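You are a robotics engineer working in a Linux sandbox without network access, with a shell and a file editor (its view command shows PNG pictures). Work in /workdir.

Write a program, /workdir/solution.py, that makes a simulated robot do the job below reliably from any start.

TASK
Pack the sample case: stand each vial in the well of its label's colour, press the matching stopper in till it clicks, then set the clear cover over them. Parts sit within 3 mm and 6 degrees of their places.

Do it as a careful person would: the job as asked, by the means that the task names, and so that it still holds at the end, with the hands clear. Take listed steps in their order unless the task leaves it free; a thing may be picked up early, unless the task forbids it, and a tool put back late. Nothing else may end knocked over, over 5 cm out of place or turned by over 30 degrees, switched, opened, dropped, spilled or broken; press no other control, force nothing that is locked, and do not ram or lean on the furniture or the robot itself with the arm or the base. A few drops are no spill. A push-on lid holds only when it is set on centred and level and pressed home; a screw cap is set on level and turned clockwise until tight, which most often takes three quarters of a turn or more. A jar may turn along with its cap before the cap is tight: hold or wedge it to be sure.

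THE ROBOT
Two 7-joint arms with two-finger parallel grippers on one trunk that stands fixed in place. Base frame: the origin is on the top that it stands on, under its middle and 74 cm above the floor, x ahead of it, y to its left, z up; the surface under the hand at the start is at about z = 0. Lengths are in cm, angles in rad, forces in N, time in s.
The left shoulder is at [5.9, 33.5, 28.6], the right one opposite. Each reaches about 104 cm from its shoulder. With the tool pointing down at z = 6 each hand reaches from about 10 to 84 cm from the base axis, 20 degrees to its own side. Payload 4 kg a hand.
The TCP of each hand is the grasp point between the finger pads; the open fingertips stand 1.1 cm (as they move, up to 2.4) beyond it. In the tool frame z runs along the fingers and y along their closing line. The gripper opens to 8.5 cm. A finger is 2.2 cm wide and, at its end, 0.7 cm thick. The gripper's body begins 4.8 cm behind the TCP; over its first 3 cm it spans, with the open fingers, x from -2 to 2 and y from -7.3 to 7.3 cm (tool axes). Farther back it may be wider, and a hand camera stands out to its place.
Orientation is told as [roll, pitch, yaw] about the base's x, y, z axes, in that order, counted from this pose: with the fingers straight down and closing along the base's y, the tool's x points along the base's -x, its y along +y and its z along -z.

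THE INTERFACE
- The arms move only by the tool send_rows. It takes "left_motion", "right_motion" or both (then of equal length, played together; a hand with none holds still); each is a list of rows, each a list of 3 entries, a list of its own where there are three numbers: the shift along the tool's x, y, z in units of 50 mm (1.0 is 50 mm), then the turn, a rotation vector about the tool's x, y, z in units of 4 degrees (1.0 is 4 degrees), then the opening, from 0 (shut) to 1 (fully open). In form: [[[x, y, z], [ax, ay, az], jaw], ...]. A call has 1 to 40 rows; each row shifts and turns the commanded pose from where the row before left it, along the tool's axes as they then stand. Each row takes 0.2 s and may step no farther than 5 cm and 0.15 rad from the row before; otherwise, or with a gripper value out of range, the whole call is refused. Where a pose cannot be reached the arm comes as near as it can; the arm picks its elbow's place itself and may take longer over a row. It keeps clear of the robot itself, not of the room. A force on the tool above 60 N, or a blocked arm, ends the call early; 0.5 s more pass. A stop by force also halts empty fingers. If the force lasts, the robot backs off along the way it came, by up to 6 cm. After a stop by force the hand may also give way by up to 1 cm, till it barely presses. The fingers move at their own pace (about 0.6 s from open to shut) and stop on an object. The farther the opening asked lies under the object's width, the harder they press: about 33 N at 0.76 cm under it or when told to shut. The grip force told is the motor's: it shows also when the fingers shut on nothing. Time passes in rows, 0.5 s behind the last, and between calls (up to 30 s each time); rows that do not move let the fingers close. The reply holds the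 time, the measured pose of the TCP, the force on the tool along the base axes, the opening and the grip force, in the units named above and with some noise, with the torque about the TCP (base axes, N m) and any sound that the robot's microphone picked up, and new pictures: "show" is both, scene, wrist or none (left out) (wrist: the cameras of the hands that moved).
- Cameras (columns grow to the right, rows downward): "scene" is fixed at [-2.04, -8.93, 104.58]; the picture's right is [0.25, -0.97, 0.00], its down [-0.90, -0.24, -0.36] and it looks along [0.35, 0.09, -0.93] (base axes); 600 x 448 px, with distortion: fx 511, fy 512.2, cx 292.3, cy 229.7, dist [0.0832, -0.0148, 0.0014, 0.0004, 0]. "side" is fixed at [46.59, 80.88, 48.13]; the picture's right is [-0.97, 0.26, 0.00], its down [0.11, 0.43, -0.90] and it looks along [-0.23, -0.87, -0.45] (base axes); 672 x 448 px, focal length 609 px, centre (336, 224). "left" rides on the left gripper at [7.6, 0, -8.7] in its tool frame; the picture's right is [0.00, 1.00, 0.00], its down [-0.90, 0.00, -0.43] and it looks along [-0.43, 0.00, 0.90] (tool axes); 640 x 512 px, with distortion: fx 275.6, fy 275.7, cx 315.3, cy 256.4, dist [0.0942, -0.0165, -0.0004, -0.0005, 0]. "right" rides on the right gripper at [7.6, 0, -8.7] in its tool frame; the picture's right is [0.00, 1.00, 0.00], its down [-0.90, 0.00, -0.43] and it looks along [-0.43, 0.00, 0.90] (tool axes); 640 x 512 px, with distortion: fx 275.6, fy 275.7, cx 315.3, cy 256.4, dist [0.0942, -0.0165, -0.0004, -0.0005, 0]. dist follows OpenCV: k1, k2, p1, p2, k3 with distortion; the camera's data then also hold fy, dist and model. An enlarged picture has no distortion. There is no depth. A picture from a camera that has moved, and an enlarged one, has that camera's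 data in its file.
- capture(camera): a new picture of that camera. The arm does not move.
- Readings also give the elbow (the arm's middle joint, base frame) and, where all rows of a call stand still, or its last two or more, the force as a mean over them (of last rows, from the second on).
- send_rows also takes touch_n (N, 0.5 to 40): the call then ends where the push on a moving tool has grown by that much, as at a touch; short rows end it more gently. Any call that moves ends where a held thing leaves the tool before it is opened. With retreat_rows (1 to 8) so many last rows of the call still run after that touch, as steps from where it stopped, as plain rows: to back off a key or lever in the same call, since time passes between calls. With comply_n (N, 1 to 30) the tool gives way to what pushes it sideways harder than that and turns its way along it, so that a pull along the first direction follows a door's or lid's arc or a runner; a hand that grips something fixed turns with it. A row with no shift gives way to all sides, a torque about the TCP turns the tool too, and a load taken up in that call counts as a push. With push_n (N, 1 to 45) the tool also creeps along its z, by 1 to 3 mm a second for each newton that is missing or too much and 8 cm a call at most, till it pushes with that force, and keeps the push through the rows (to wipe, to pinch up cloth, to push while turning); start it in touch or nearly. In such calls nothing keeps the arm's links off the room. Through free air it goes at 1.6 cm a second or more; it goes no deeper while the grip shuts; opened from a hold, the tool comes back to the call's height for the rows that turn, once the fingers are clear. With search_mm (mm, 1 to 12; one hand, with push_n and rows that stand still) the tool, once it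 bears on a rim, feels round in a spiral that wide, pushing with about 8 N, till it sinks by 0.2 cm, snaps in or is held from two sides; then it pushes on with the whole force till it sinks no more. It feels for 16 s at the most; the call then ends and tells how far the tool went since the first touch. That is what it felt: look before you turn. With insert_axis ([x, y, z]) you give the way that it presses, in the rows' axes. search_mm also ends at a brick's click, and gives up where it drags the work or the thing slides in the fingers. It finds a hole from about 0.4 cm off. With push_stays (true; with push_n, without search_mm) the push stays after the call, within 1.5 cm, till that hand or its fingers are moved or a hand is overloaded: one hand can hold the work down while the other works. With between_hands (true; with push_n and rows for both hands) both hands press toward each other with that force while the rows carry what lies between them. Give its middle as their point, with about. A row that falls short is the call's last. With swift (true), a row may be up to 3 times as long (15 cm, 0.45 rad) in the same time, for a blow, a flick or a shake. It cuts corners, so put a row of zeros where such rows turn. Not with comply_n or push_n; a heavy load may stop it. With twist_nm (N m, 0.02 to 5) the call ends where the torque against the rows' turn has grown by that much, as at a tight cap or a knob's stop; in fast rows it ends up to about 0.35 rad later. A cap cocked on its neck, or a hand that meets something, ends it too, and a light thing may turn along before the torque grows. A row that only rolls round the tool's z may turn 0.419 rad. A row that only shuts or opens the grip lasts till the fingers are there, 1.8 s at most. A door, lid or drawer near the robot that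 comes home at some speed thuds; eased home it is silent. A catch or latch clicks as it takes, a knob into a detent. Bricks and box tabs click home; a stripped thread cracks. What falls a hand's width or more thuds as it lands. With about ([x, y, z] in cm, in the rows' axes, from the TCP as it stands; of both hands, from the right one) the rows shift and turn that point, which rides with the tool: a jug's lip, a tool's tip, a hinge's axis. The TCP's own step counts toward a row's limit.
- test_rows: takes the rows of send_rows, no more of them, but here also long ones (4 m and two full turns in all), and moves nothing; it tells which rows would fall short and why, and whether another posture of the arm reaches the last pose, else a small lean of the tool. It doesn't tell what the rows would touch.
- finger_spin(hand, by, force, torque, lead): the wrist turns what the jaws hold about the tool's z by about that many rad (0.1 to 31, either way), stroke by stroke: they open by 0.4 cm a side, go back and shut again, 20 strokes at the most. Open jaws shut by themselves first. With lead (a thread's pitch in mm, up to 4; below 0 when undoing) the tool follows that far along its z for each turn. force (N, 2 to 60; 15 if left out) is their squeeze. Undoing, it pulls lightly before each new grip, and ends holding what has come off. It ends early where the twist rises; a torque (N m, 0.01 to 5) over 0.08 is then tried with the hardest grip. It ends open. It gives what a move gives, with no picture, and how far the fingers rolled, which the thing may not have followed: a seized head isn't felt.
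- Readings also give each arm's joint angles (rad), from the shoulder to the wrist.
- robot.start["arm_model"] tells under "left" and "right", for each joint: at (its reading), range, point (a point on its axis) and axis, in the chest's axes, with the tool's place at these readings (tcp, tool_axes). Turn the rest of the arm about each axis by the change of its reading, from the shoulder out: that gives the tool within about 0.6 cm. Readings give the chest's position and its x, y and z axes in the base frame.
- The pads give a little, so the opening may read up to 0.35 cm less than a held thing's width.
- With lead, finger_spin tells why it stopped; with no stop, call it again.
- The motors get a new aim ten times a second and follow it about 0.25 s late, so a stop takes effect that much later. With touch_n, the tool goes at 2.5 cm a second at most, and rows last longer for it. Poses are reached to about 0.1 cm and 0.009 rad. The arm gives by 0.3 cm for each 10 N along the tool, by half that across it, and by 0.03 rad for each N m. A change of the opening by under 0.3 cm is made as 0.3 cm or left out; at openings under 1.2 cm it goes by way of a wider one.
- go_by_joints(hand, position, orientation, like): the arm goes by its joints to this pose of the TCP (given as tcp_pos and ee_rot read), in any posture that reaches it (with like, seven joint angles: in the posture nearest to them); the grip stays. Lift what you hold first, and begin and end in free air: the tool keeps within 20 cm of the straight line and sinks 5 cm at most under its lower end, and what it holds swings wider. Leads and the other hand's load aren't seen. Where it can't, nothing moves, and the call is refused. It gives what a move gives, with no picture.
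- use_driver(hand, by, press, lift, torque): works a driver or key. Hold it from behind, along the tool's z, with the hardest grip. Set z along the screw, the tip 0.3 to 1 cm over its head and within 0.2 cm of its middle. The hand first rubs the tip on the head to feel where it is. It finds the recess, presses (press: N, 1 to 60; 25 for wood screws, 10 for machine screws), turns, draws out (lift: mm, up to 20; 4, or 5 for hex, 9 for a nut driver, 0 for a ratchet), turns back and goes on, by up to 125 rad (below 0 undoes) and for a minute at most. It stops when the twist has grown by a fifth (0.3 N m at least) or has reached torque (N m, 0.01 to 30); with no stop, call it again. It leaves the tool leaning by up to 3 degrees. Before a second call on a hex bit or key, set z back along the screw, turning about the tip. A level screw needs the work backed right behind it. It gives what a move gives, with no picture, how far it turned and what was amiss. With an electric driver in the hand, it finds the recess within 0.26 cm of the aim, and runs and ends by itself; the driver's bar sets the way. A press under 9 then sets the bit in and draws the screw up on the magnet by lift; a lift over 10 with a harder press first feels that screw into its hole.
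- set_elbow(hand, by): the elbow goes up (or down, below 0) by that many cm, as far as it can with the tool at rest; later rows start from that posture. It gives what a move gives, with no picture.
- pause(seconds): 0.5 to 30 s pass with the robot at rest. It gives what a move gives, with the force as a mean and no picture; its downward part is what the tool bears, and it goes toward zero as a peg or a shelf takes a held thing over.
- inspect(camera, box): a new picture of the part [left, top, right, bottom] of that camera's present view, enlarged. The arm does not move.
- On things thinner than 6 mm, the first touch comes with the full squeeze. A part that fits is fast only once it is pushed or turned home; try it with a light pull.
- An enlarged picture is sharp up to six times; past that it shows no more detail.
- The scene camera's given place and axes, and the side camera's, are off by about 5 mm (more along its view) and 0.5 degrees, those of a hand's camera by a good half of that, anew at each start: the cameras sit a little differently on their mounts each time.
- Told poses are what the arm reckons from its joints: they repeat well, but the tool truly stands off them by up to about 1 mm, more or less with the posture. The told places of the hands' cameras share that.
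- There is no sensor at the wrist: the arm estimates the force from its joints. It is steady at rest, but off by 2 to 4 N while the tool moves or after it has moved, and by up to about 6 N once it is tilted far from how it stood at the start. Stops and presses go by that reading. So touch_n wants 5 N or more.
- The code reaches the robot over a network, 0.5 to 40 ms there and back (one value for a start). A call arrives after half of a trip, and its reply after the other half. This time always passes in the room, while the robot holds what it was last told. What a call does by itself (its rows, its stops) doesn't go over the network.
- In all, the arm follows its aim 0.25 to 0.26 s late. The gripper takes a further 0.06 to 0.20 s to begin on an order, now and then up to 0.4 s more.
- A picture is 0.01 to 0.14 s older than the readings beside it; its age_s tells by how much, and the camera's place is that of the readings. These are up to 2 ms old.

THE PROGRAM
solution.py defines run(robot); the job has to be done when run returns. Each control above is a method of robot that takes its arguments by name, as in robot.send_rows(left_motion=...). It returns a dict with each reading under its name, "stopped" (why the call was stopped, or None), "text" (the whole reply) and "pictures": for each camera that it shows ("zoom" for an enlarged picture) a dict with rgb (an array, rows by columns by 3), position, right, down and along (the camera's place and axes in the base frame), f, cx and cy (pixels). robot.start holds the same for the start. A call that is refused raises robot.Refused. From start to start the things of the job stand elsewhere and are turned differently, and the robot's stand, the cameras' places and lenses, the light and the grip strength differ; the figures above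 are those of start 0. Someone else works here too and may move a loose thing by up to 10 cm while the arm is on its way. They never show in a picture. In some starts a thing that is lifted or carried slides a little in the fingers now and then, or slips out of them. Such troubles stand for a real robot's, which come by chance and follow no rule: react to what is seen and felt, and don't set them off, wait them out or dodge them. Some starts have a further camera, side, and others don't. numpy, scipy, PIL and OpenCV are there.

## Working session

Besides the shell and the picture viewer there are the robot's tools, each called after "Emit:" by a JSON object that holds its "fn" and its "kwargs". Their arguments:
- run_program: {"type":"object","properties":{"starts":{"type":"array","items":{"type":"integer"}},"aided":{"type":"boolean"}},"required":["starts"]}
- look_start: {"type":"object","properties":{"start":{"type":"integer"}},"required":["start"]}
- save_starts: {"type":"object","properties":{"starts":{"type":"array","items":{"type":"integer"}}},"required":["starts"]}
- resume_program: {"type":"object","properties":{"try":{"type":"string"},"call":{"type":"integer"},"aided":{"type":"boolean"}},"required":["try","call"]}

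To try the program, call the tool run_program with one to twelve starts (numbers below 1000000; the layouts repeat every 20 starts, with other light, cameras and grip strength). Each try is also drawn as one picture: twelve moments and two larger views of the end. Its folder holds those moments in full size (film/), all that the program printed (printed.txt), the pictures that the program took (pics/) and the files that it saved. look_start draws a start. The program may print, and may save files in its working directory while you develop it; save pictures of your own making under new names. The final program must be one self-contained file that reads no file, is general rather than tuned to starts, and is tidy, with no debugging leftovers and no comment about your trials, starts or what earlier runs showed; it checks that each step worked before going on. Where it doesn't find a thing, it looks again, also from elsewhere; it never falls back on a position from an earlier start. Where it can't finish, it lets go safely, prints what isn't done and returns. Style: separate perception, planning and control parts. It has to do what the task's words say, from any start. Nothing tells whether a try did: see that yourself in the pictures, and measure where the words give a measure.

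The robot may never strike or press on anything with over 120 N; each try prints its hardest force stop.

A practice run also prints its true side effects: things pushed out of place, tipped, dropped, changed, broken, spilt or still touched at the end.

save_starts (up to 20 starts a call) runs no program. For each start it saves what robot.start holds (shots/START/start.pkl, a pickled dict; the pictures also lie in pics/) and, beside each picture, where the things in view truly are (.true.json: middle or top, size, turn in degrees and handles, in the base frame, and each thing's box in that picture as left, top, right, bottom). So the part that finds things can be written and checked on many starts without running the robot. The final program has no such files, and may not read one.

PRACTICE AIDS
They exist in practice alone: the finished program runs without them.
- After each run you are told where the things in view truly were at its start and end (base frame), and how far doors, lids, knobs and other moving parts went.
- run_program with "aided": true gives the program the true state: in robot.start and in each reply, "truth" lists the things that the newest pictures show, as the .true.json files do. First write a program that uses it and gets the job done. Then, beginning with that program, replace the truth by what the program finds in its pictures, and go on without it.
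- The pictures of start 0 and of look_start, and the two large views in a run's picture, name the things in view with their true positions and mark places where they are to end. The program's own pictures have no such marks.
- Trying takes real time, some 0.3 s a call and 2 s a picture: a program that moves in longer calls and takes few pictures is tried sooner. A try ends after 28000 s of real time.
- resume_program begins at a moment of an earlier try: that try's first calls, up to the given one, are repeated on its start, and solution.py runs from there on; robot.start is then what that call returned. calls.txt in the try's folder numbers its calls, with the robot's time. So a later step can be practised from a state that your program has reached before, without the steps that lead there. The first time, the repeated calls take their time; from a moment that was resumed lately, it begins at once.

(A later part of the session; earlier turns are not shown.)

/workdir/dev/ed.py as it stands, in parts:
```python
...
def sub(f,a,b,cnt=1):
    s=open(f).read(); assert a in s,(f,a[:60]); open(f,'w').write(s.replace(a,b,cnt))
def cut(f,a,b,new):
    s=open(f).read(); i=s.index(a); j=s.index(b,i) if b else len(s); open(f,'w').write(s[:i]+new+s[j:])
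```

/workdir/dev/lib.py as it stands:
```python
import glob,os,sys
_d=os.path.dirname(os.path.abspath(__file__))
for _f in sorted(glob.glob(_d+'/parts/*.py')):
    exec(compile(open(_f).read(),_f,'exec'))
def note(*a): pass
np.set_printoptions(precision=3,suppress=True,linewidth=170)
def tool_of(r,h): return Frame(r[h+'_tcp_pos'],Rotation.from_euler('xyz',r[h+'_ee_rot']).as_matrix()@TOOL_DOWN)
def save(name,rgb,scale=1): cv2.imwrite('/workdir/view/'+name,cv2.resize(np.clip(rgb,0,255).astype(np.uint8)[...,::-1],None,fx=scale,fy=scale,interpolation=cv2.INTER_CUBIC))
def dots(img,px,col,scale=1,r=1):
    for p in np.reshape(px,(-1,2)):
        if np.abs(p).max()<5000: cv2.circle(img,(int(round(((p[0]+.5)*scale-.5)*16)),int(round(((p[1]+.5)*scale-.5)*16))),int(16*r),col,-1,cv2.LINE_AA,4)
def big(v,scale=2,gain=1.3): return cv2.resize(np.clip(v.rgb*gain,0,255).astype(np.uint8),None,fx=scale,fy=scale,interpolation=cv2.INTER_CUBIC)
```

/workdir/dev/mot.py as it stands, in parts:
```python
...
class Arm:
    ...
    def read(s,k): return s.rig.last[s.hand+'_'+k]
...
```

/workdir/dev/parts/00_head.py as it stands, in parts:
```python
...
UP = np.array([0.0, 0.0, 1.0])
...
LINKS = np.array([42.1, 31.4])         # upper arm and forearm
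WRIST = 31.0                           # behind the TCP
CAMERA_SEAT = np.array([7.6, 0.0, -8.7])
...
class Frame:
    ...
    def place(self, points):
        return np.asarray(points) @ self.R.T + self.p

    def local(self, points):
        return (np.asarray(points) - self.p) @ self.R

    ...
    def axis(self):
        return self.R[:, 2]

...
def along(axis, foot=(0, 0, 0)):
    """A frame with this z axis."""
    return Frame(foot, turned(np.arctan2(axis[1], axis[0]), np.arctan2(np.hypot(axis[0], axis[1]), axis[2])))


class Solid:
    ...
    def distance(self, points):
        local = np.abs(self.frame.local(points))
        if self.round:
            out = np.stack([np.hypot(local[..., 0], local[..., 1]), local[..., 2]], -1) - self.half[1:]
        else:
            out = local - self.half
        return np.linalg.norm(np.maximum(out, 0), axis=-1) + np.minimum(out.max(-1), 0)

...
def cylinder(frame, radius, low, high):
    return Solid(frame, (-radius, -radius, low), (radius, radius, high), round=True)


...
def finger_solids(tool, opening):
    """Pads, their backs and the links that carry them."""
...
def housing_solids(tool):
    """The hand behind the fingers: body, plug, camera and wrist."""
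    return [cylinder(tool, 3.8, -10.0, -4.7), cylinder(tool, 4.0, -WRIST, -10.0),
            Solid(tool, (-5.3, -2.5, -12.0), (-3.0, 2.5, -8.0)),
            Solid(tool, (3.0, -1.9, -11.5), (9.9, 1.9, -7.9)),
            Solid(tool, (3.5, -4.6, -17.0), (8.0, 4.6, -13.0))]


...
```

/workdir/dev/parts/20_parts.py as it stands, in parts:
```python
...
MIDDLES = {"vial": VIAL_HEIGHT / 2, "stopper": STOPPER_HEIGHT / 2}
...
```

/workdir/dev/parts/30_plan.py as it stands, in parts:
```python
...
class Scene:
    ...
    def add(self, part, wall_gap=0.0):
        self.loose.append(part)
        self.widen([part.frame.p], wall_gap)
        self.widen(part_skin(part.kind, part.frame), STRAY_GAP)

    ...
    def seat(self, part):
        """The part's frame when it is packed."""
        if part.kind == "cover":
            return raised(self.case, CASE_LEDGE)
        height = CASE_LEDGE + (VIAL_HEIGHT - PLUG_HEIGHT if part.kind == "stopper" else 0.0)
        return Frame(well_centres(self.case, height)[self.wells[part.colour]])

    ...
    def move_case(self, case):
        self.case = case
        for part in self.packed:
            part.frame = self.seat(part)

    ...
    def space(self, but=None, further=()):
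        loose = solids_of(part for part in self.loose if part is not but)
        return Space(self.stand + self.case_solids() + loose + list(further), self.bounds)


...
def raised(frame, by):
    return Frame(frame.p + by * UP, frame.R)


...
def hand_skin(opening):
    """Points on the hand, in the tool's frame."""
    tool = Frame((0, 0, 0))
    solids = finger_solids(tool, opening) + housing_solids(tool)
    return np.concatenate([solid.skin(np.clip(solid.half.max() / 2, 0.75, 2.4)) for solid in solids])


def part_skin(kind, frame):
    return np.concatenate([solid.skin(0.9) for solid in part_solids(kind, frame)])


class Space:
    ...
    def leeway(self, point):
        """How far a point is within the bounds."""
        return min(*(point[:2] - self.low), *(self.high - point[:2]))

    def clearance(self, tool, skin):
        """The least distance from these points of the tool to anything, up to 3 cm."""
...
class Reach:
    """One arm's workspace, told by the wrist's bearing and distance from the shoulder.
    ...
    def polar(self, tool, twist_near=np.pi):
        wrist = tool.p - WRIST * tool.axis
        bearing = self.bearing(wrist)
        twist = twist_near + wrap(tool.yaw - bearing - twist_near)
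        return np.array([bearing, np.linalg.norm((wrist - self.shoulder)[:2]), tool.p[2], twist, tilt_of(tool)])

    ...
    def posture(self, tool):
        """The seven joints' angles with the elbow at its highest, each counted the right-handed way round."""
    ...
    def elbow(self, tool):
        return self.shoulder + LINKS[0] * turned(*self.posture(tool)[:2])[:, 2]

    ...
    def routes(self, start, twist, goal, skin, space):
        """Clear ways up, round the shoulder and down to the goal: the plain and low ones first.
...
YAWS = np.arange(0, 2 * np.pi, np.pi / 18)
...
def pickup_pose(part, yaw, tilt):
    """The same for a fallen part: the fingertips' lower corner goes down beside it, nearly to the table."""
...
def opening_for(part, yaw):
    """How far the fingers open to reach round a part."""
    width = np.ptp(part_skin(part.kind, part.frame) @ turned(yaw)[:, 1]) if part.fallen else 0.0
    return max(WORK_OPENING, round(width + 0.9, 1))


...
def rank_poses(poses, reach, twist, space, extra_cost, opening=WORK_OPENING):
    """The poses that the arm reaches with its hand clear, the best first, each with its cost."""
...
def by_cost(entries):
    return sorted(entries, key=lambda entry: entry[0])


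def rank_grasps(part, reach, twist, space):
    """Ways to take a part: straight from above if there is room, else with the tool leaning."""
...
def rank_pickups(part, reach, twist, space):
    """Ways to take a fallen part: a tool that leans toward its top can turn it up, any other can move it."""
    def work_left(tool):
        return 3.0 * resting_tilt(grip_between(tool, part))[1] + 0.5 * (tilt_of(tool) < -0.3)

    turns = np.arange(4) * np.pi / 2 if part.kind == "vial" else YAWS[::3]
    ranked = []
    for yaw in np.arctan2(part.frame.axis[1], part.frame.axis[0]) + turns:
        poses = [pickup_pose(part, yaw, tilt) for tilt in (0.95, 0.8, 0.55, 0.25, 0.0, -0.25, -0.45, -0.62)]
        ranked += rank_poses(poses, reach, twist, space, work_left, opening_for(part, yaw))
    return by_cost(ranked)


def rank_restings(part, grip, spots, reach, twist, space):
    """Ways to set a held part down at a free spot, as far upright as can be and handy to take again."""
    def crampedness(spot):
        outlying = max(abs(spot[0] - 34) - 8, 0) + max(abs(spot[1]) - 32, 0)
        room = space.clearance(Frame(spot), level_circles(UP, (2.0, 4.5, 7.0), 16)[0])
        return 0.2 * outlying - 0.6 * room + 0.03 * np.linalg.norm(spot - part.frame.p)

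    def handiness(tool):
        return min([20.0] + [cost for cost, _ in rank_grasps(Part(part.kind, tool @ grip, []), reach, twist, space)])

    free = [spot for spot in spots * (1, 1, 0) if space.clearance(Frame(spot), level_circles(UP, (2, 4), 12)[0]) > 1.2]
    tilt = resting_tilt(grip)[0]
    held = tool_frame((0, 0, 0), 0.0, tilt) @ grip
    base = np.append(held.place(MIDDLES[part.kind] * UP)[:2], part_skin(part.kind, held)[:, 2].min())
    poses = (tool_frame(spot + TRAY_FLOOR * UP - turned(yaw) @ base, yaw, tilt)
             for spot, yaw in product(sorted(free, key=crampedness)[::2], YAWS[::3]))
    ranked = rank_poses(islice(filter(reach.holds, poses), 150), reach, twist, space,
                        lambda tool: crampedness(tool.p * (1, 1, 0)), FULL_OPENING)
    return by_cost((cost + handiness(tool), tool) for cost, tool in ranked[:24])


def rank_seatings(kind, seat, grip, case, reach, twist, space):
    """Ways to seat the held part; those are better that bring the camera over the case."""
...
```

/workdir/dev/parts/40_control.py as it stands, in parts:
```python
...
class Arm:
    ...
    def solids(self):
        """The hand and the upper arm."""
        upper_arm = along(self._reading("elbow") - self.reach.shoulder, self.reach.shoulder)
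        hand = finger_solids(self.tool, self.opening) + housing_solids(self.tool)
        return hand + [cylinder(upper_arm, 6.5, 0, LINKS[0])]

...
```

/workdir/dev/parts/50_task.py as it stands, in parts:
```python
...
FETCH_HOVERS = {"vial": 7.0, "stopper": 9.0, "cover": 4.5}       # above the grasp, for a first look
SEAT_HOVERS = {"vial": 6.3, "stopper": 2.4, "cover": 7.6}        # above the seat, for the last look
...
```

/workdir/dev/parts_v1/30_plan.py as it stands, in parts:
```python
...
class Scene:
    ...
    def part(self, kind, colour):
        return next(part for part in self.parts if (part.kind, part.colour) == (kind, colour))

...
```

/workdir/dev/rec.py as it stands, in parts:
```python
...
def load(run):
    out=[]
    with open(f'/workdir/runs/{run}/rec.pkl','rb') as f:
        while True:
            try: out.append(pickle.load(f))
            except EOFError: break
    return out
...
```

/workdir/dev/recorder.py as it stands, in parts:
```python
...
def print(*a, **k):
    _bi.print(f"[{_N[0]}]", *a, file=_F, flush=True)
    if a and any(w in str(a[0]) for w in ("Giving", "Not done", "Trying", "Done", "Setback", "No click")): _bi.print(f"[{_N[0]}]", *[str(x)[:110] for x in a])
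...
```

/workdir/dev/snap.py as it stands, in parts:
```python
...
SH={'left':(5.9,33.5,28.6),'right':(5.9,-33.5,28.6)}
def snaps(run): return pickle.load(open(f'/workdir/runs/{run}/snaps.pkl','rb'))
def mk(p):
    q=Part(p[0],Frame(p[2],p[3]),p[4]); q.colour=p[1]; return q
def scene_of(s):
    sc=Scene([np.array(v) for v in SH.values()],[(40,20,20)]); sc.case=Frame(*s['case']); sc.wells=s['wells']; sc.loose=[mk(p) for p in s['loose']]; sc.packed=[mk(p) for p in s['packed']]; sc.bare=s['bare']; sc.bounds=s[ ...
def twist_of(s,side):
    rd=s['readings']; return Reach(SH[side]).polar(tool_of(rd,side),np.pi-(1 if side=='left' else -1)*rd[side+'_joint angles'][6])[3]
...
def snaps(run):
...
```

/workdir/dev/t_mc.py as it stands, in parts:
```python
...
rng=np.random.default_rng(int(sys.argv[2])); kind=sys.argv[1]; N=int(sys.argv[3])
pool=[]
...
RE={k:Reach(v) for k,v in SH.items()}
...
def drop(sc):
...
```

View /workdir/runs/016_start62/film.png

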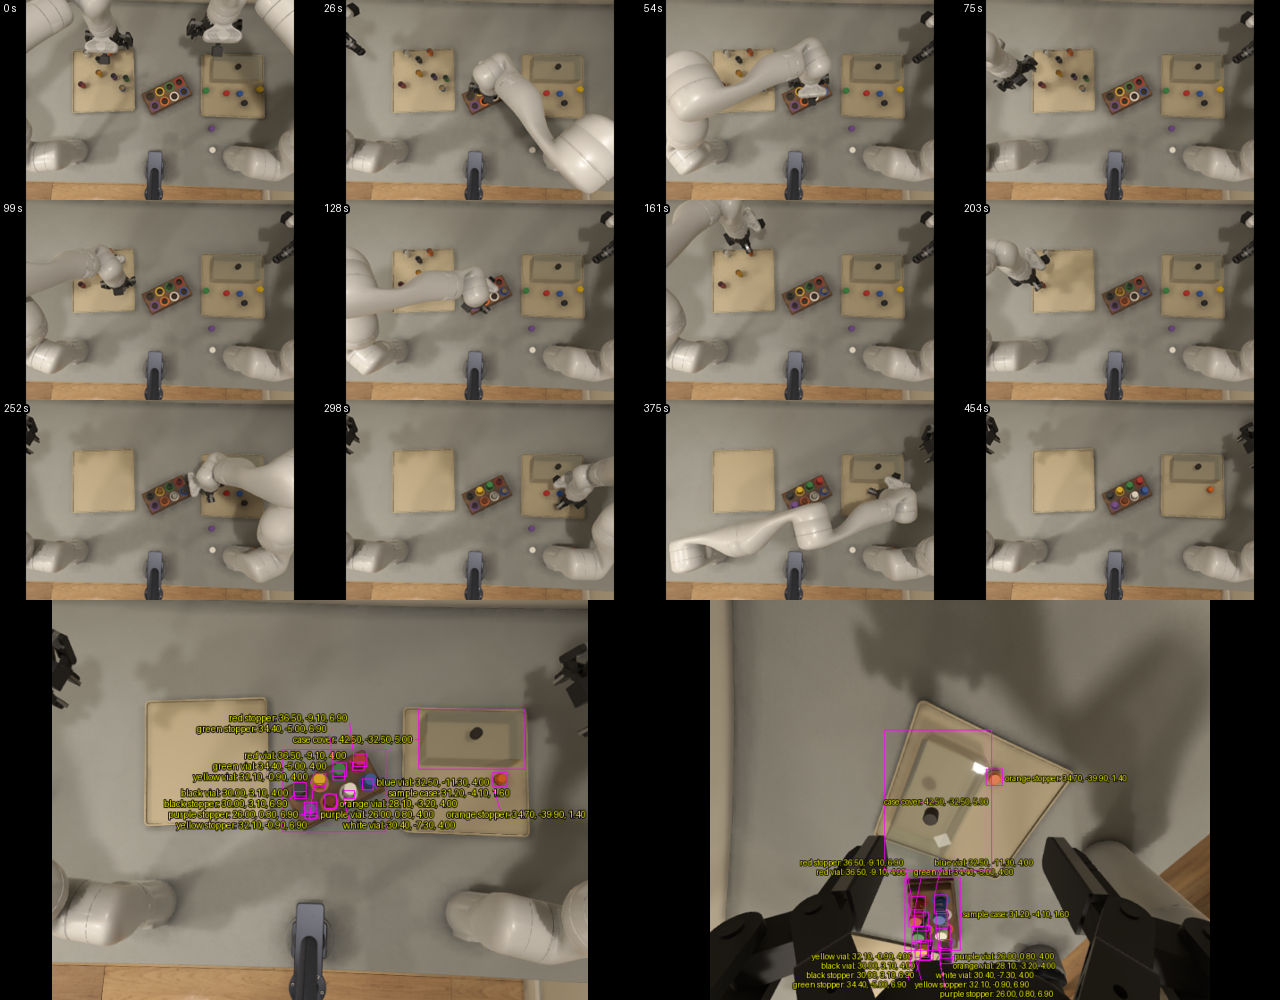

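```bash
cd /workdir && cat dev/snap.py; cat dev/t_way.py; cat dev/t_mc.py; grep -n -B6 -A14 "not where it was" runs/016_start76/log.txt | cut -c1-200; grep -n -B6 -A3 "found no way" runs/016_start78/log.txt | cut -c1-200
```

```text
from cal import *
SH={'left':(5.9,33.5,28.6),'right':(5.9,-33.5,28.6)}
def snaps(run): return pickle.load(open(f'/workdir/runs/{run}/snaps.pkl','rb'))
def mk(p):
    q=Part(p[0],Frame(p[2],p[3]),p[4]); q.colour=p[1]; return q
def scene_of(s):
    sc=Scene([np.array(v) for v in SH.values()],[(40,20,20)]); sc.case=Frame(*s['case']); sc.wells=s['wells']; sc.loose=[mk(p) for p in s['loose']]; sc.packed=[mk(p) for p in s['packed']]; sc.bare=s['bare']; sc.bounds=s['bounds']; return sc
def twist_of(s,side):
    rd=s['readings']; return Reach(SH[side]).polar(tool_of(rd,side),np.pi-(1 if side=='left' else -1)*rd[side+'_joint angles'][6])[3]
import types as _t
_m=_t.ModuleType('sol'); _m.Frame=Frame; sys.modules['sol']=_m
_old_snaps=snaps
def snaps(run):
    f=f'/workdir/runs/{run}/notes.pkl'; out={}
    with open(f,'rb') as g:
        while g.peek(1):
            n=pickle.load(g)
            if n[1]=='snap':
                s=n[3]
                if s['arm']: s['arm']=s['arm'][:2]+(Frame(*s['arm'][2]),)
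                out[(n[0],n[2])]=s
    return out or _old_snaps(run)
from snap import *
run=sys.argv[1]; S=snaps(run); R=load(run)
for (n,tag),s in S.items():
    if tag=='set_down' and str(n) in sys.argv[2:]:
        sc=scene_of(s); side,p,grip=s['arm']; part=mk(p); re=Reach(SH[side]); tool=tool_of(s['readings'],side); tw=twist_of(s,side)
        other=tool_of(s['readings'],'left' if side=='right' else 'right')
        sp=sc.space(further=finger_solids(other,8.5)+housing_solids(other)); skin=np.concatenate([hand_skin(2.4),part_skin(part.kind,grip)])
        rk=rank_seatings(part.kind,sc.seat(part),grip,sc.case,re,tw,sc.space()); print(n,part,re.polar(tool),len(rk),sc.seat(part).p)
        for c,pose in rk[:14]:
            g=raised(pose,SEAT_HOVERS[part.kind]); r=next(re.routes(tool,tw,g,skin,sp),None)
            print(round(c,2),re.polar(pose),round(sp.clearance(g,skin),2),r and len(r))
        print([ (x[0],x[2] if isinstance(x[2],str) else [k for k in x[2] if k!='pictures'][:3]) for x in R[n-3:n+1]])
"""Monte Carlo of the recovery plans, offline"""
import sys,time
from snap import *
rng=np.random.default_rng(int(sys.argv[2])); kind=sys.argv[1]; N=int(sys.argv[3])
pool=[]
for st in (0,1,3,4,12):
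    for (n,tag),s in snaps(f'012_start{st}').items():
        ks=[p[0] for p in s['packed']]
        if tag=='choose' and ((kind=='vial' and len(ks)<7) or (kind=='stopper' and 8<=len(ks)<14)) and all(p[3][2,2]>.99 for p in s['loose']): pool.append((st,n,s))
RE={k:Reach(v) for k,v in SH.items()}
def route(re,a,b,skin,sp,tw): return next(re.routes(a,tw,b,skin,sp),None) is not None
def drop(sc):
    part=rng.choice([p for p in sc.loose if p.kind==kind]); sc.loose.remove(part); sp=sc.space(); sp.solids=[cylinder(Frame((*v[:2],0)),4.6,0,34) for v in SH.values()]+sp.solids[2:]
    a=part.frame.p+(sc.case.p-part.frame.p)*rng.uniform(0,.8); a[2]=0
    if sp.clearance(Frame(a+UP),level_circles(np.zeros(3),(0,1.3,2.5),8)[0])<0: return None
    lean=np.pi/2 if kind=='vial' else rng.choice([np.pi,np.pi/2,1.13],p=[.5,.35,.15]); ax=turned(rng.uniform(0,7),lean)[:,2]
    f=about(kind,a,ax); f=raised(f,-part_skin(kind,f)[:,2].min()); d=heading(rng.uniform(0,7))*.2
    if sp.clearance(f,part_skin(kind,Frame((0,0,0))))<0: return None
    for _ in range(int(rng.exponential(7)/.2)):
        if sp.clearance(Frame(f.p+d,f.R),part_skin(kind,Frame((0,0,0))))<0: f=Frame(f.p-d*rng.choice([0,1,3,8]),f.R); break
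        f=Frame(f.p+d,f.R)
    part.frame=f; sc.add(part,2.5); return part
res=Counter(); t0=time.time(); k=0
while k<N:
    st,n,s=pool[rng.integers(len(pool))]; sc=scene_of(s); part=drop(sc)
    if part is None: continue
    k+=1; story=[f'{st}/{n} {part.frame.place(MIDDLES[kind]*UP).round(1)} {part.frame.axis.round(2)}']; out='loop'
    for step in range(5):
        sp=sc.space(but=part); ways=by_cost((c,side,p) for side,re in RE.items() for c,p in rank_grasps(part,re,np.pi,sp))
        if not ways: out=f'no grasp {step}'; break
        if not part.fallen: out=f'ok {step}'; break
        c,side,pose=ways[0]; re=RE[side]; grip=grip_between(pose,part); tw=re.polar(pose)[3]
        story.append(f'{side[0]} c{c:.1f} t{tilt_of(pose):.2f} cl{sp.clearance(pose,hand_skin(opening_for(part,pose.yaw))):.1f}')
        skin=np.concatenate([hand_skin(2.6),part_skin(kind,grip)])
        rs=[p for _,p in rank_restings(part,grip,TABLE[sc.bare],re,tw,sp)]
        rest=next((p for p in rs[:12] if route(re,pose,raised(p,2),skin,sp,tw)),None)
        if rest is None:
            out=f'no rest {len(rs)}'
            if rs: story.append(f"\n   from {re.polar(pose)} {re.posture(pose)[4:]} up {re.posture(raised(pose,10))[4:]}\n   to {re.polar(rs[0])} {re.posture(rs[0])[4:]} up {re.posture(raised(rs[0],10))[4:]}")
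            break
        f=rest@grip; lean=np.arccos(np.clip(f.axis[2],-1,1)); lean=0 if lean<.4 else np.pi/2 if lean<2.2 else np.pi
        f=about(kind,f.place(MIDDLES[kind]*UP),turned(np.arctan2(f.axis[1],f.axis[0]),lean)[:,2]); part.frame=raised(f,-part_skin(kind,f)[:,2].min()); story.append(f'-> {part.frame.p[:2].round()} {lean:.1f}')
    res[out]+=1
    if not out.startswith('ok') or 'v' in sys.argv[4:]: print(out,*story)
print(sorted(res.items()),round((time.time()-t0)/N,1),'s each')
168-[261]    heard: snap
169-[261]   push 20 [29.87  3.62  9.12] [1.6, -2.7, 21.2]
170-[264]   case [23.69  6.34  0.  ] -0.1407 0.84
171-[264]   seated (0.81, array([ 0.02,  0.03, -0.06]))
172-[264] yellow stopper 370.5 2.13
173-[269]   locate [ 30.39 -23.84   0.48] 0.92 1
174:[271] Setback: the yellow stopper is not where it was.
175-[277]   stray [ 28.5 -18.8   1.2] [0.2  0.06 0.98] 0.95
176-[286]   examine 3 (array([ 28.74, -18.7 ,   1.45]), array([-0.01, -0.02,  1.  ])) 8.9
177-[286] found stopper [('yellow', 0.7), ('orange', 29.2)]
178-[286] blue stopper 407.2 1.06
179-[291]   locate [ 31.33 -28.74   0.57] 0.84 1
180-[293]   locate [ 31.23 -28.76   0.27] 0.87 2
181-[294]   grasp left [ 31.23 -28.76   3.67] 2.97 0.0 1.03 0.08
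182-[296]   grip 2.51 (array([-0.  ,  0.06, -0.11,  0.  ]), 0.69)
183-[300]   grip 2.51 (array([ 0.01,  0.06, -0.01,  0.01]), 0.77)
184-[300]   case [23.69  6.42  0.  ] -0.1414 0.85
185-[301]   touch [ 0.04 -0.07  0.05] [-1.1, -1.4, 1.5]
186-[302]    heard: snap
187-[302]   push 20 [17.33  9.64  9.14] [-2.7, 1.1, 21.2]
188-[305]   case [23.72  6.41  0.  ] -0.1411 0.86
143-[229]   seated (0.72, array([-0.02, -0.04,  0.01]))
144-[229] purple stopper 331.1 1.04
145-[232]   locate [ 19.99 -28.16   0.39] 0.72 1
146-[234]   locate [ 19.98 -28.16   0.43] 0.66 2
147-[235]   grasp left [ 19.98 -28.16   3.83] 2.62 0.0 3.0 -0.04
148-[237]   grip 2.52 (array([-0.06,  0.06,  0.04, -0.  ]), 0.66)
149:[237] Setback: the left arm found no way.
150-[238]   set down [ 20.1 -28.2   3.8] 2.61 0.01 24 0.37 [-0.  0.  1.]
151-[243]   unwind right [0.456, 0.223, 0.871, 1.773, -0.18, 1.227, -0.682] [-0.24  0.18  0.    1.75  0.    1.21 -0.9 ] [ 41.95 -42.04  27.88]
152-[244]      -> right [-0.246, 0.18, 0.003, 1.754, -0.002, 1.204, -0.897] [13.22, -35.41, 70.01] [ 41.94 -41.99  27.85]
--
226-[360]   seated (0.89, array([0.11, 0.  , 0.06]))
227-[360] red stopper 546.1 3.47
228-[366]   locate [ 29.28 -39.77   0.22] 0.87 1
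229-[368]   locate [ 29.29 -39.8    0.48] 0.82 2
230-[369]   grasp left [ 28.6  -39.23   3.67] 2.44 0.45 0.35 -0.01
231-[371]   grip 2.55 (array([-0.05,  0.04, -0.02,  0.02]), 0.63)
232:[371] Setback: the left arm found no way.
233-[372]   set down [ 28.6 -39.2   3.6] 2.44 0.45 24 0.34 [ 0.02 -0.02  1.  ]
234-[380]   stray [ 29.2 -39.8   1.2] [ 0.03 -0.03  1.  ] 0.83
235-[388]   unwind right [0.29, 0.159, 0.733, 2.234, -0.147, 0.791, -0.188] [-0.35  0.14  0.    2.21  0.    0.78 -0.39] [ 32.54 -42.73  17.01]
```

```bash
cd /workdir/dev && cat cal.py rec.py | head -60; cat > t_way2.py <<'EOF'
from snap import *
def arm_solids(rd,side):
    tool=tool_of(rd,side); sh=np.array(SH[side])
    return finger_solids(tool,rd[side+'_opening'])+housing_solids(tool)+[cylinder(along(rd[side+'_elbow']-sh,sh),6.5,0,LINKS[0])]
def why(re,sp,skin,frames):
    for i,f in enumerate(frames):
        ds=[s.distance(f.place(skin)).min() for s in sp.solids]
        print('   ',i,f.p.round(1),round(min(ds),2),int(np.argmin(ds)),'/',len(ds),round(sp.leeway(re.elbow(f)),1),re.posture(f)[4:].round(2))
if __name__=='__main__':
  run=sys.argv[1]; S=snaps(run); R=load(run)
  for (n,tag),s in S.items():
    if tag=='set_down' and str(n) in sys.argv[2:]:
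        sc=scene_of(s); side,p,grip=s['arm']; part=mk(p); re=Reach(SH[side]); tool=tool_of(s['readings'],side); tw=twist_of(s,side)
        o='left' if side=='right' else 'right'
        print('other elbow',s['readings'][o+'_elbow'],s['readings'][o+'_joint angles'])
        sp=sc.space(further=arm_solids(s['readings'],o)); skin=np.concatenate([hand_skin(2.5),part_skin(part.kind,grip)])
        rk=rank_seatings(part.kind,sc.seat(part),grip,sc.case,re,tw,sc.space()); print(n,part,re.polar(tool),len(rk),sc.seat(part).p)
        for c,pose in rk[:4]:
            g=raised(pose,SEAT_HOVERS[part.kind]); r=next(re.routes(tool,tw,g,skin,sp),None)
            print(round(c,2),re.polar(pose),round(sp.clearance(g,skin),2),r and len(r))
        why(re,sp,skin,[raised(tool,h) for h in (0,3,6,9,12,15)])
        print([ (x[0],x[2] if isinstance(x[2],str) else [k for k in x[2] if k!='pictures'][:3]) for x in R[n-3:n+1]])
EOF
python3 t_way2.py 016_start69 286; python3 t_way2.py 016_start78 237 371
```

```text
import os,pickle
from rec import *
from lib import *
def mounts(run,R):
    f=f'/workdir/runs/{run}/mounts.pkl'
    if os.path.exists(f): d=pickle.load(open(f,'rb')); return {k:Frame(*v) for k,v in d.items()}
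    out={}
    if os.path.exists(f'/workdir/runs/{run}/notes.pkl'):
        with open(f'/workdir/runs/{run}/notes.pkl','rb') as g:
            while g.peek(1):
                n=pickle.load(g)
                if n[1] in ('left','right'): out[n[1]]=Frame(n[2],n[3]); out[n[1]+'_white']=n[4]
        return out
    for side in ('left','right'):
        idx=[i for i,(n,k,r) in enumerate(R) if n=='capture' and k['camera']==side][:3]
        views=[View(pic(R[i][2])) for i in idx]
        cases=[search_case(views[0],30)]; cases+= [search_case(v,30,cases[0].yaw) for v in views[1:]]
        out[side]=calibrate(views,cases)[0]
    pickle.dump({k:(v.p,v.R) for k,v in out.items()},open(f,'wb')); return out
def readings(R,i):
    while 'left_tcp_pos' not in R[i][2]: i-=1
    return R[i][2]
def truth(R,i,name):
    for t in R[i][2].get('truth',[]):
        if t['name']==name: return t
def view_of(R,i,M):
    side=R[i][1]['camera']; v=View(pic(R[i][2])); 
    if side in M: v.camera=v.camera@M[side]
    if side+'_white' in M: v.white=M[side+'_white']
    return v
import pickle,cv2,numpy as np
def load(run):
    out=[]
    with open(f'/workdir/runs/{run}/rec.pkl','rb') as f:
        while True:
            try: out.append(pickle.load(f))
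            except EOFError: break
    return out
def pic(r,cam=None):
    p=r['pictures']; p=p[cam] if cam else list(p.values())[0]
    return {**p,'rgb':cv2.imdecode(p['rgb'],cv2.IMREAD_UNCHANGED)}
other elbow [12.97, -36.29, 69.9] [-0.372, 0.188, -0.148, 1.745, 0.031, 1.211, 0.869]
286 white stopper [-1.37  65.305  3.57   3.117  0.15 ] 16 [ 30.086 -14.671   5.9  ]
1.14 [-1.129 49.349  9.417  3.4    0.145] 1.6 None
1.16 [-1.145 49.647  9.417  3.59   0.145] 1.6 None
1.53 [-1.023 52.124  9.417  1.898  0.145] 1.6 None
1.6 [-1.019 52.919  9.417  1.719  0.145] 1.6 None
    0 [ 19.8 -35.    3.6] 1.03 1 / 46 27.0 [-0.    0.96  0.03]
    1 [ 19.8 -35.    6.6] 1.03 1 / 46 26.8 [-0.    1.01  0.03]
    2 [ 19.8 -35.    9.6] 1.03 1 / 46 26.7 [-0.    1.08  0.03]
    3 [ 19.8 -35.   12.6] 0.82 45 / 46 26.6 [-0.    1.14  0.03]
    4 [ 19.8 -35.   15.6] 0.44 45 / 46 26.5 [-0.    1.22  0.03]
    5 [ 19.8 -35.   18.6] -0.08 45 / 46 26.4 [-0.    1.29  0.02]
[('capture', ['stopped', 'text', 'taken']), ('send_rows', ['stopped', 'text', 'clock']), ('send_rows', ['stopped', 'text', 'clock']), ('inspect', ['stopped', 'text', '3.59 times; it has an f, cx and cy of its own'])]
other elbow [15.21, -29.4, 69.5] [0.456, 0.223, 0.871, 1.773, -0.182, 1.227, -0.682]
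237 purple stopper [-1.35  63.175  3.84   3.964  0.009] 27 [ 40.143 -11.824   5.9  ]
1.82 [-0.922 56.786  9.345  0.918  0.007] 1.6 None
1.84 [-0.922 56.769  9.345  1.093  0.007] 1.6 None
1.87 [-0.922 56.753  9.345  1.267  0.007] 1.6 None
1.89 [-0.922 56.739  9.345  1.442  0.007] 1.6 None
    0 [ 20.1 -28.2   3.8] 2.57 45 / 46 23.5 [ 0.01  1.05 -0.83]
    1 [ 20.1 -28.2   6.8] 1.85 45 / 46 23.3 [ 0.01  1.1  -0.83]
    2 [ 20.1 -28.2   9.8] 1.13 45 / 46 23.1 [ 0.01  1.17 -0.83]
    3 [ 20.1 -28.2  12.8] 0.4 45 / 46 22.9 [ 0.01  1.23 -0.83]
    4 [ 20.1 -28.2  15.8] -0.32 45 / 46 22.8 [ 0.01  1.31 -0.82]
    5 [ 20.1 -28.2  18.8] -1.05 45 / 46 22.7 [ 0.01  1.38 -0.82]
[('capture', ['stopped', 'text', 'taken']), ('send_rows', ['stopped', 'text', 'clock']), ('send_rows', ['stopped', 'text', 'clock']), ('inspect', ['stopped', 'text', '3.59 times; it has an f, cx and cy of its own'])]
other elbow [13.9, -32.01, 69.88] [0.208, 0.182, 0.55, 1.768, -0.101, 1.215, -0.778]
371 red stopper [-1.381 65.127  3.7    3.825  0.454] 8 [25.825 -9.146  5.9  ]
1.86 [-1.463 45.528  9.11   4.779  0.48 ] 1.6 None
1.91 [-1.454 48.155  9.11   4.945  0.48 ] 1.6 None
1.97 [-1.438 50.684  9.11   5.104  0.48 ] 1.6 None
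2.03 [-1.461 42.873  9.11   4.603  0.48 ] 1.6 None
    0 [ 28.6 -39.2   3.7] 0.53 28 / 46 22.7 [ 0.42  0.74 -0.95]
    1 [ 28.6 -39.2   6.7] 1.19 45 / 46 22.6 [ 0.4   0.79 -0.92]
    2 [ 28.6 -39.2   9.7] 0.61 45 / 46 22.4 [ 0.38  0.84 -0.89]
    3 [ 28.6 -39.2  12.7] 0.03 45 / 46 22.3 [ 0.36  0.9  -0.86]
    4 [ 28.6 -39.2  15.7] -0.55 45 / 46 22.2 [ 0.34  0.96 -0.83]
    5 [ 28.6 -39.2  18.7] -1.12 45 / 46 22.1 [ 0.33  1.03 -0.81]
[('capture', ['stopped', 'text', 'taken']), ('send_rows', ['stopped', 'text', 'clock']), ('send_rows', ['stopped', 'text', 'clock']), ('inspect', ['stopped', 'text', '3.59 times; it has an f, cx and cy of its own'])]
```

```bash
cd /workdir/dev && cat > t_way3.py <<'EOF'
from t_way2 import *
run=sys.argv[1]; S=snaps(run); R=load(run); n=int(sys.argv[2]); s=S[(n,'choose')]; sc=scene_of(s); rd=s['readings']
for part in sc.loose:
  if part.kind!=sys.argv[3]: continue
  print(part,part.frame.p,part.frame.axis)
  for side in SH:
    re=Reach(SH[side]); tw=twist_of(s,side); o='left' if side=='right' else 'right'; tool=tool_of(rd,side)
    rk=rank_grasps(part,re,tw,sc.space(but=part)); sp=sc.space(further=arm_solids(rd,o)); skin=hand_skin(8.5)
    print(side,len(rk),re.polar(tool))
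    for c,pose in rk[:8]:
        g=raised(pose,FETCH_HOVERS[part.kind]); 
        print(round(c,2),re.polar(pose),round(pose.yaw,2),[round(sp.clearance(g,hand_skin(w)),2) for w in (8.5,3.6)],[ (lambda r:r and len(r))(next(re.routes(tool,tw,g,hand_skin(w),sp),None)) for w in (8.5,3.6)], round(sc.space(but=part).clearance(pose,hand_skin(opening_for(part,pose.yaw))),2))
print([(x[0],x[2] if isinstance(x[2],str) else x[2]['text'][:200]) for x in R[n:n+4]])
EOF
python3 t_way3.py 016_start62 329 stopper
```

```text
orange stopper [ 34.644 -39.972   2.37 ] [ 0.065  0.014 -0.998]
left 1 [ 0.238 37.034 27.76   4.055 -0.005]
6.11 [-1.411 68.451  3.082  1.093 -0.62 ] -0.32 [np.float64(-1.89), np.float64(-1.89)] [40, 40] 0.48
right 0 [-0.376 28.591 13.32   1.439 -0.005]
[('inspect', '4.29 times; it has an f, cx and cy of its own'), ('test_rows', 'every row is in reach'), ('send_rows', 'clock: 454.0\nleft_tcp_pos: [41.87, 42.08, 27.76]\nleft_ee_rot: [0.002, -0.005, -1.99]\nleft_force: [0.0, 0.0, -0.3]\nleft_mean force: [0.04, 0.0, -0.28]\nleft_ft_torque: [0.21, -0.26, -0.17]\nleft_opening:')]
```

```bash
cd /workdir/dev && cat ed.py lib.py | head -40; ls ../runs | tr '\n' ' '; (timeout 560 python3 t_mc.py stopper 1 70 > /tmp/mc_s.txt 2>&1 &  timeout 560 python3 t_mc.py vial 1 70 > /tmp/mc_v.txt 2>&1; wait); cut -c1-200 /tmp/mc_s.txt /tmp/mc_v.txt
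```

```text
D='/workdir/dev/parts/'
H,V,P,L,C,T=[D+n for n in ('00_head.py','10_view.py','20_parts.py','30_plan.py','40_control.py','50_task.py')]
def sub(f,a,b,cnt=1):
    s=open(f).read(); assert a in s,(f,a[:60]); open(f,'w').write(s.replace(a,b,cnt))
def cut(f,a,b,new):
    s=open(f).read(); i=s.index(a); j=s.index(b,i) if b else len(s); open(f,'w').write(s[:i]+new+s[j:])
import glob,os,sys
_d=os.path.dirname(os.path.abspath(__file__))
for _f in sorted(glob.glob(_d+'/parts/*.py')):
    exec(compile(open(_f).read(),_f,'exec'))
def note(*a): pass
np.set_printoptions(precision=3,suppress=True,linewidth=170)
def tool_of(r,h): return Frame(r[h+'_tcp_pos'],Rotation.from_euler('xyz',r[h+'_ee_rot']).as_matrix()@TOOL_DOWN)
def save(name,rgb,scale=1): cv2.imwrite('/workdir/view/'+name,cv2.resize(np.clip(rgb,0,255).astype(np.uint8)[...,::-1],None,fx=scale,fy=scale,interpolation=cv2.INTER_CUBIC))
def dots(img,px,col,scale=1,r=1):
    for p in np.reshape(px,(-1,2)):
        if np.abs(p).max()<5000: cv2.circle(img,(int(round(((p[0]+.5)*scale-.5)*16)),int(round(((p[1]+.5)*scale-.5)*16))),int(16*r),col,-1,cv2.LINE_AA,4)
def big(v,scale=2,gain=1.3): return cv2.resize(np.clip(v.rgb*gain,0,255).astype(np.uint8),None,fx=scale,fy=scale,interpolation=cv2.INTER_CUBIC)
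002_start0 003_start0 004_start0 005_start12 005_start15 005_start2 006_start21 006_start23 006_start26 006_start27 006_start29 006_start34 006_start36 006_start38 007_start0 007_start1 007_start15 007_start9 008_start12 008_start15 008_start2 008_start3 008_start4 008_start9 009_start10 009_start11 009_start13 009_start14 009_start16 009_start17 009_start2 009_start5 009_start6 009_start7 009_start8 009_start9 010_start20 010_start43 010_start66 011_start10 011_start17 011_start2 011_start5 011_start7 011_start8 012_start0 012_start1 012_start12 012_start15 012_start3 012_start4 013_start4 014_start0 014_start1 014_start12 014_start18 014_start19 014_start4 015_start41 015_start42 015_start49 015_start55 015_start56 015_start58 016_start62 016_start69 016_start72 016_start75 016_start76 016_start78 no grasp 0 4/343 [ 36.  -27.4   1. ] [-0. -0. -1.]
no grasp 0 3/310 [ 36.4 -26.3   1. ] [ 0. -0. -1.]
no grasp 0 1/354 [ 36.1 -37.5   1.2] [0.08 1.   0.  ]
no rest 24 4/343 [7.  3.4 1.2] [0.05 1.   0.  ] r c3.7 t-0.62 cl0.9 
   from [ 1.355 54.642  2.792  2.781 -0.62 ] [0.216 1.281 0.235] up [0.207 1.479 0.279]
   to [ 1.468 50.869  3.192  5.338 -0.62 ] [-1.215  0.526 -1.132] up [-0.921  0.633 -1.482]
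[('no grasp 0', 3), ('no rest 24', 1), ('ok 1', 12), ('ok 2', 47), ('ok 3', 7)] 2.3 s each
no grasp 0 0/150 [37.7  2.8  1.1] [ 0.66 -0.75  0.  ]
no grasp 0 0/150 [40.6  3.1  1.1] [-0.46 -0.89  0.  ]
no grasp 0 0/58 [38.2 10.1  1.1] [0.97 0.24 0.  ]
no grasp 0 0/42 [39.6 21.4  1.1] [0.7  0.71 0.  ]
no grasp 0 0/74 [42.1 21.3  1.1] [0.85 0.53 0.  ]
no grasp 0 4/73 [44.  29.6  1.1] [ 0.9  -0.44  0.  ]
no grasp 0 4/89 [48.3 29.8  1.1] [0.8 0.6 0. ]
[('no grasp 0', 7), ('ok 1', 22), ('ok 2', 41)] 1.1 s each
```

```bash
cd /workdir/dev && cp -r parts parts_v5 && python3 - <<'EOF'
from ed import *
sub(C,"cylinder(upper_arm, 6.5, 0, LINKS[0])","cylinder(upper_arm, LINK_RADIUS, 0, LINKS[0])")
sub(H,"WRIST = 31.0 ","LINK_RADIUS = 4.6\nWRIST = 31.0 ")
cut(L,"    turns = np.arange(4) * np.pi / 2 if part.kind == \"vial\" else YAWS[::3]","def rank_restings",'''    turns = np.arange(4) * np.pi / 2 if part.kind == "vial" else YAWS[::3]
    ranked = []
    for skew in (0.0, 0.17, -0.17):
        if ranked and skew > 0:
            break
        for yaw in np.arctan2(part.frame.axis[1], part.frame.axis[0]) + turns + skew:
            poses = [pickup_pose(part, yaw, tilt) for tilt in np.linspace(-0.62, 0.95, 14)]
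            ranked += rank_poses(poses, reach, twist, space, work_left, opening_for(part, yaw))
    return by_cost(ranked)


''')
EOF
cat > t_mc2.py <<'EOF'
"""Monte Carlo: is there a grasp on a dropped part once all else of its kind is packed?"""
import sys,time
src=open('t_mc.py').read().split('res=Counter()')[0].replace("sc.add(part,2.5)","sc.add(part)").replace("for st in (0,1,3,4,12):","for st in ['012_start%d'%i for i in (0,1,3,4,12)]+['016_start%d'%i for i in (62,69,72,75,76,78)]:").replace("snaps(f'012_start{st}')","snaps(st)")
exec(src)
res=Counter(); t0=time.time(); k=0
while k<N:
    st,n,s=pool[rng.integers(len(pool))]; sc=scene_of(s); part=drop(sc)
    if part is None: continue
    k+=1
    def ways(sp): return any(rank_grasps(part,re,np.pi,sp) for re in RE.values())
    out='ok'
    if not ways(sc.space(but=part)):
        for p in list(sc.loose):
            if p is not part and p.kind==kind:
                sc.loose.remove(p); sc.packed.append(p)
                if p.colour=='clear': p.colour=part.colour
        sc.move_case(sc.case); out='later'
        if not ways(sc.space(but=part)):
            cover=[p for p in sc.loose if p.kind=='cover'][0]; sc.loose.remove(cover)
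            out='cover' if ways(sc.space(but=part)) else 'never'
            m=part.frame.place(MIDDLES[kind]*UP)
            print(out,st,n,m.round(1),part.frame.axis.round(2),'cover',cover.frame.local(m).round(1),'case',sc.case.local(m).round(1),flush=True)
    res[out]+=1
print(sorted(res.items()),round((time.time()-t0)/N,1),'s each')
EOF
(timeout 560 python3 t_mc2.py stopper 1 500 > /tmp/mc_s.txt 2>&1 &  timeout 560 python3 t_mc2.py vial 1 500 > /tmp/mc_v.txt 2>&1; wait); cut -c1-200 /tmp/mc_s.txt /tmp/mc_v.txt
```

```text
cover 012_start3 346 [ 37.3 -33.3   1. ] [-0. -0. -1.] cover [-1.2  6.8  0.7] case [-17.  -25.4   1. ]
cover 016_start72 274 [ 36.7 -47.9   1.2] [-0.89  0.46  0.  ] cover [-7.5  6.4  0.8] case [-17.7 -34.9   1.2]
cover 016_start69 221 [ 34.6 -46.9   1. ] [ 0.  0. -1.] cover [1.4 6.4 0.5] case [  2.8 -29.8   1. ]
never 016_start72 182 [  8.6 -39.1   1.3] [-0.54  0.73  0.43] cover [-4.  35.6  0.9] case [-33.5  -9.9   1.3]
cover 016_start78 321 [ 31.6 -44.6   1. ] [ 0.  0. -1.] cover [-7.3  6.5  0.6] case [ 15.4 -30.6   1. ]
never 016_start76 305 [  2.9 -28.2   1.2] [-0.64 -0.77  0.  ] cover [ 1.4 37.8  0.8] case [-15.8 -37.2   1.2]
never 016_start76 286 [-1.6 -6.2  1. ] [ 0. -0. -1.] cover [23.7 39.5  0.6] case [-23.3 -16.    1. ]
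never 016_start72 254 [ 12.3 -32.    1. ] [-0.  0. -1.] cover [ 3.6 33.3  0.6] case [-26.2  -6.9   1. ]
never 016_start72 201 [  5.8 -40.4   1. ] [-0. -0. -1.] cover [-5.8 38.2  0.6] case [-36.6  -9.1   1. ]
cover 016_start76 286 [ 34.5 -26.8   1.2] [1.   0.09 0.  ] cover [-1.1  6.3  0.8] case [ 15.3 -31.3   1.2]
never 016_start78 321 [ 10.5 -28.5   1. ] [-0. -0. -1.] cover [ 8.5 27.8  0.6] case [-10.9 -26.8   1. ]
cover 016_start78 302 [ 31.4 -37.    1. ] [-0. -0. -1.] cover [0.3 6.7 0.6] case [ 11.3 -23.9   1. ]
cover 016_start69 204 [ 33.6 -40.4   1.2] [ 1.   -0.08  0.  ] cover [7.9 7.3 0.8] case [  1.7 -23.4   1.2]
cover 016_start78 302 [ 30.3 -44.6   1. ] [-0. -0. -1.] cover [-7.3  7.7  0.6] case [ 14.  -31.1   1. ]
cover 016_start69 276 [ 34.3 -43.    1. ] [ 0.  0. -1.] cover [5.3 6.6 0.5] case [  2.4 -26.    1. ]
never 016_start69 304 [  8.3 -38.9   1. ] [-0. -0. -1.] cover [ 9.7 32.5  0.5] case [-23.7 -22.3   1. ]
cover 016_start69 304 [ 34.  -45.7   1. ] [ 0.  0. -1.] cover [2.6 6.9 0.5] case [  2.1 -28.6   1. ]
never 016_start62 230 [ 10.2 -29.8   1.2] [0.79 0.61 0.  ] cover [ 2.7 32.3  0.9] case [ 12.6 -30.7   1.2]
cover 016_start72 274 [ 36.7 -46.6   1.3] [0.9  0.06 0.43] cover [-6.2  6.7  0.9] case [-16.9 -33.9   1.3]
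never 016_start76 264 [ 4.8 -4.6  1. ] [ 0.  0. -1.] cover [24.6 33.   0.6] case [-17.2 -13.5   1. ]
never 016_start69 304 [ 11.8 -34.2   1. ] [ 0. -0. -1.] cover [14.4 29.   0.5] case [-20.3 -17.5   1. ]
never 016_start75 278 [ 10.4 -28.8   1. ] [-0. -0. -1.] cover [-6.2 22.   0.7] case [  7.4 -36.6   1. ]
cover 016_start69 276 [ 34.5 -42.7   1. ] [ 0.  0. -1.] cover [5.6 6.4 0.5] case [  2.6 -25.6   1. ]
[('cover', 12), ('later', 1), ('never', 11), ('ok', 476)] 0.2 s each
never 016_start75 81 [27.1 13.6  1.1] [ 0.11 -0.99  0.  ] cover [36.2  5.5  0.8] case [0.1 8.2 1.1]
never 012_start0 174 [ 8.1 27.3  1.1] [0.71 0.7  0.  ] cover [51.  49.3  0.8] case [-22.1  35.8   1.1]
never 016_start75 97 [26.9 11.7  1.1] [ 0.79 -0.61  0.  ] cover [34.4  5.6  0.8] case [0.9 6.6 1.1]
never 016_start69 48 [33.5 -9.1  1.1] [ 0.79 -0.61  0.  ] cover [39.2  7.   0.7] case [1.  7.9 1.1]
[('later', 11), ('never', 4), ('ok', 485)] 0.0 s each
```

```bash
cd /workdir/runs && for r in 007* 008* 009* 010* 011* 012* 014* 015* 016*; do [ -f $r/log.txt ] || continue; awk -v r=$r '/^\[[0-9]+\] [a-z]+ (vial|stopper|cover) [0-9]/{n++; cur=$2" "$3} /practice drop/{pd=NR} /left the tool|slipped/{ if (NR-pd>4 || pd==0) s=s" | slip:"cur"#"n} /not where it was/{s=s" | moved:"cur"#"n} /Done:/{d="done"} /Not done/{d="NOT"} END{print r, n, d, s}' $r/log.txt; done | cut -c1-170
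```

```text
007_start0 17   | moved:clear cover#17
007_start1 17  
007_start15 24   | moved:black vial#4 | moved:black vial#5
007_start9   
008_start12 18 done  | moved:yellow stopper#11
008_start15 18 done  | moved:black stopper#11
008_start2 27 NOT  | slip:orange stopper#16 | moved:orange stopper#17 | moved:orange stopper#19 | moved:orange stopper#21 | moved:orange stopper#22 | moved:orange stopper
008_start3 17 done 
008_start4 17 done 
008_start9 15 NOT 
009_start10 16 NOT 
009_start11 17 done 
009_start13 18 done  | moved:white stopper#11
009_start14 19 done  | moved:white stopper#14 | slip:clear cover#18
009_start16 16 NOT 
009_start17 17 NOT  | slip:black stopper#15 | slip:black stopper#16 | slip:black stopper#16
009_start2 16 NOT 
009_start5 22 NOT  | slip:yellow vial#4 | moved:white stopper#9 | slip:purple stopper#13
009_start6 17 done 
009_start7 15 NOT  | slip:orange vial#4
009_start8 15 NOT  | slip:purple vial#1
009_start9 18 done  | moved:orange stopper#16
010_start20   
010_start43   
010_start66   
011_start10 17 done 
011_start17 17 done 
011_start2 17 done 
011_start5 17 done 
011_start7 17 done 
011_start8 17 done 
012_start0 23 NOT 
012_start1 22 NOT 
012_start12 24 NOT 
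012_start15 39 NOT  | moved:purple vial#23 | slip:yellow vial#26
012_start3 24 NOT  | moved:black stopper#17
012_start4 31 NOT 
014_start0 28 done  | moved:orange stopper#16
014_start1 26 done 
014_start12 22 done 
014_start18 26 NOT  | moved:white stopper#20
014_start19 28 done  | moved:green stopper#19
014_start4 25 NOT  | moved:black stopper#19
015_start41 28 NOT 
015_start42 21 NOT 
015_start49 28 NOT  | slip:orange stopper#24
015_start55 19 NOT 
015_start56 25 done 
015_start58 24 done 
016_start62 24 NOT  | slip:orange stopper#16
016_start69 18 done 
016_start72 17 done 
016_start75 17 done 
016_start76 18 done  | moved:yellow stopper#13
016_start78 19 done 
```

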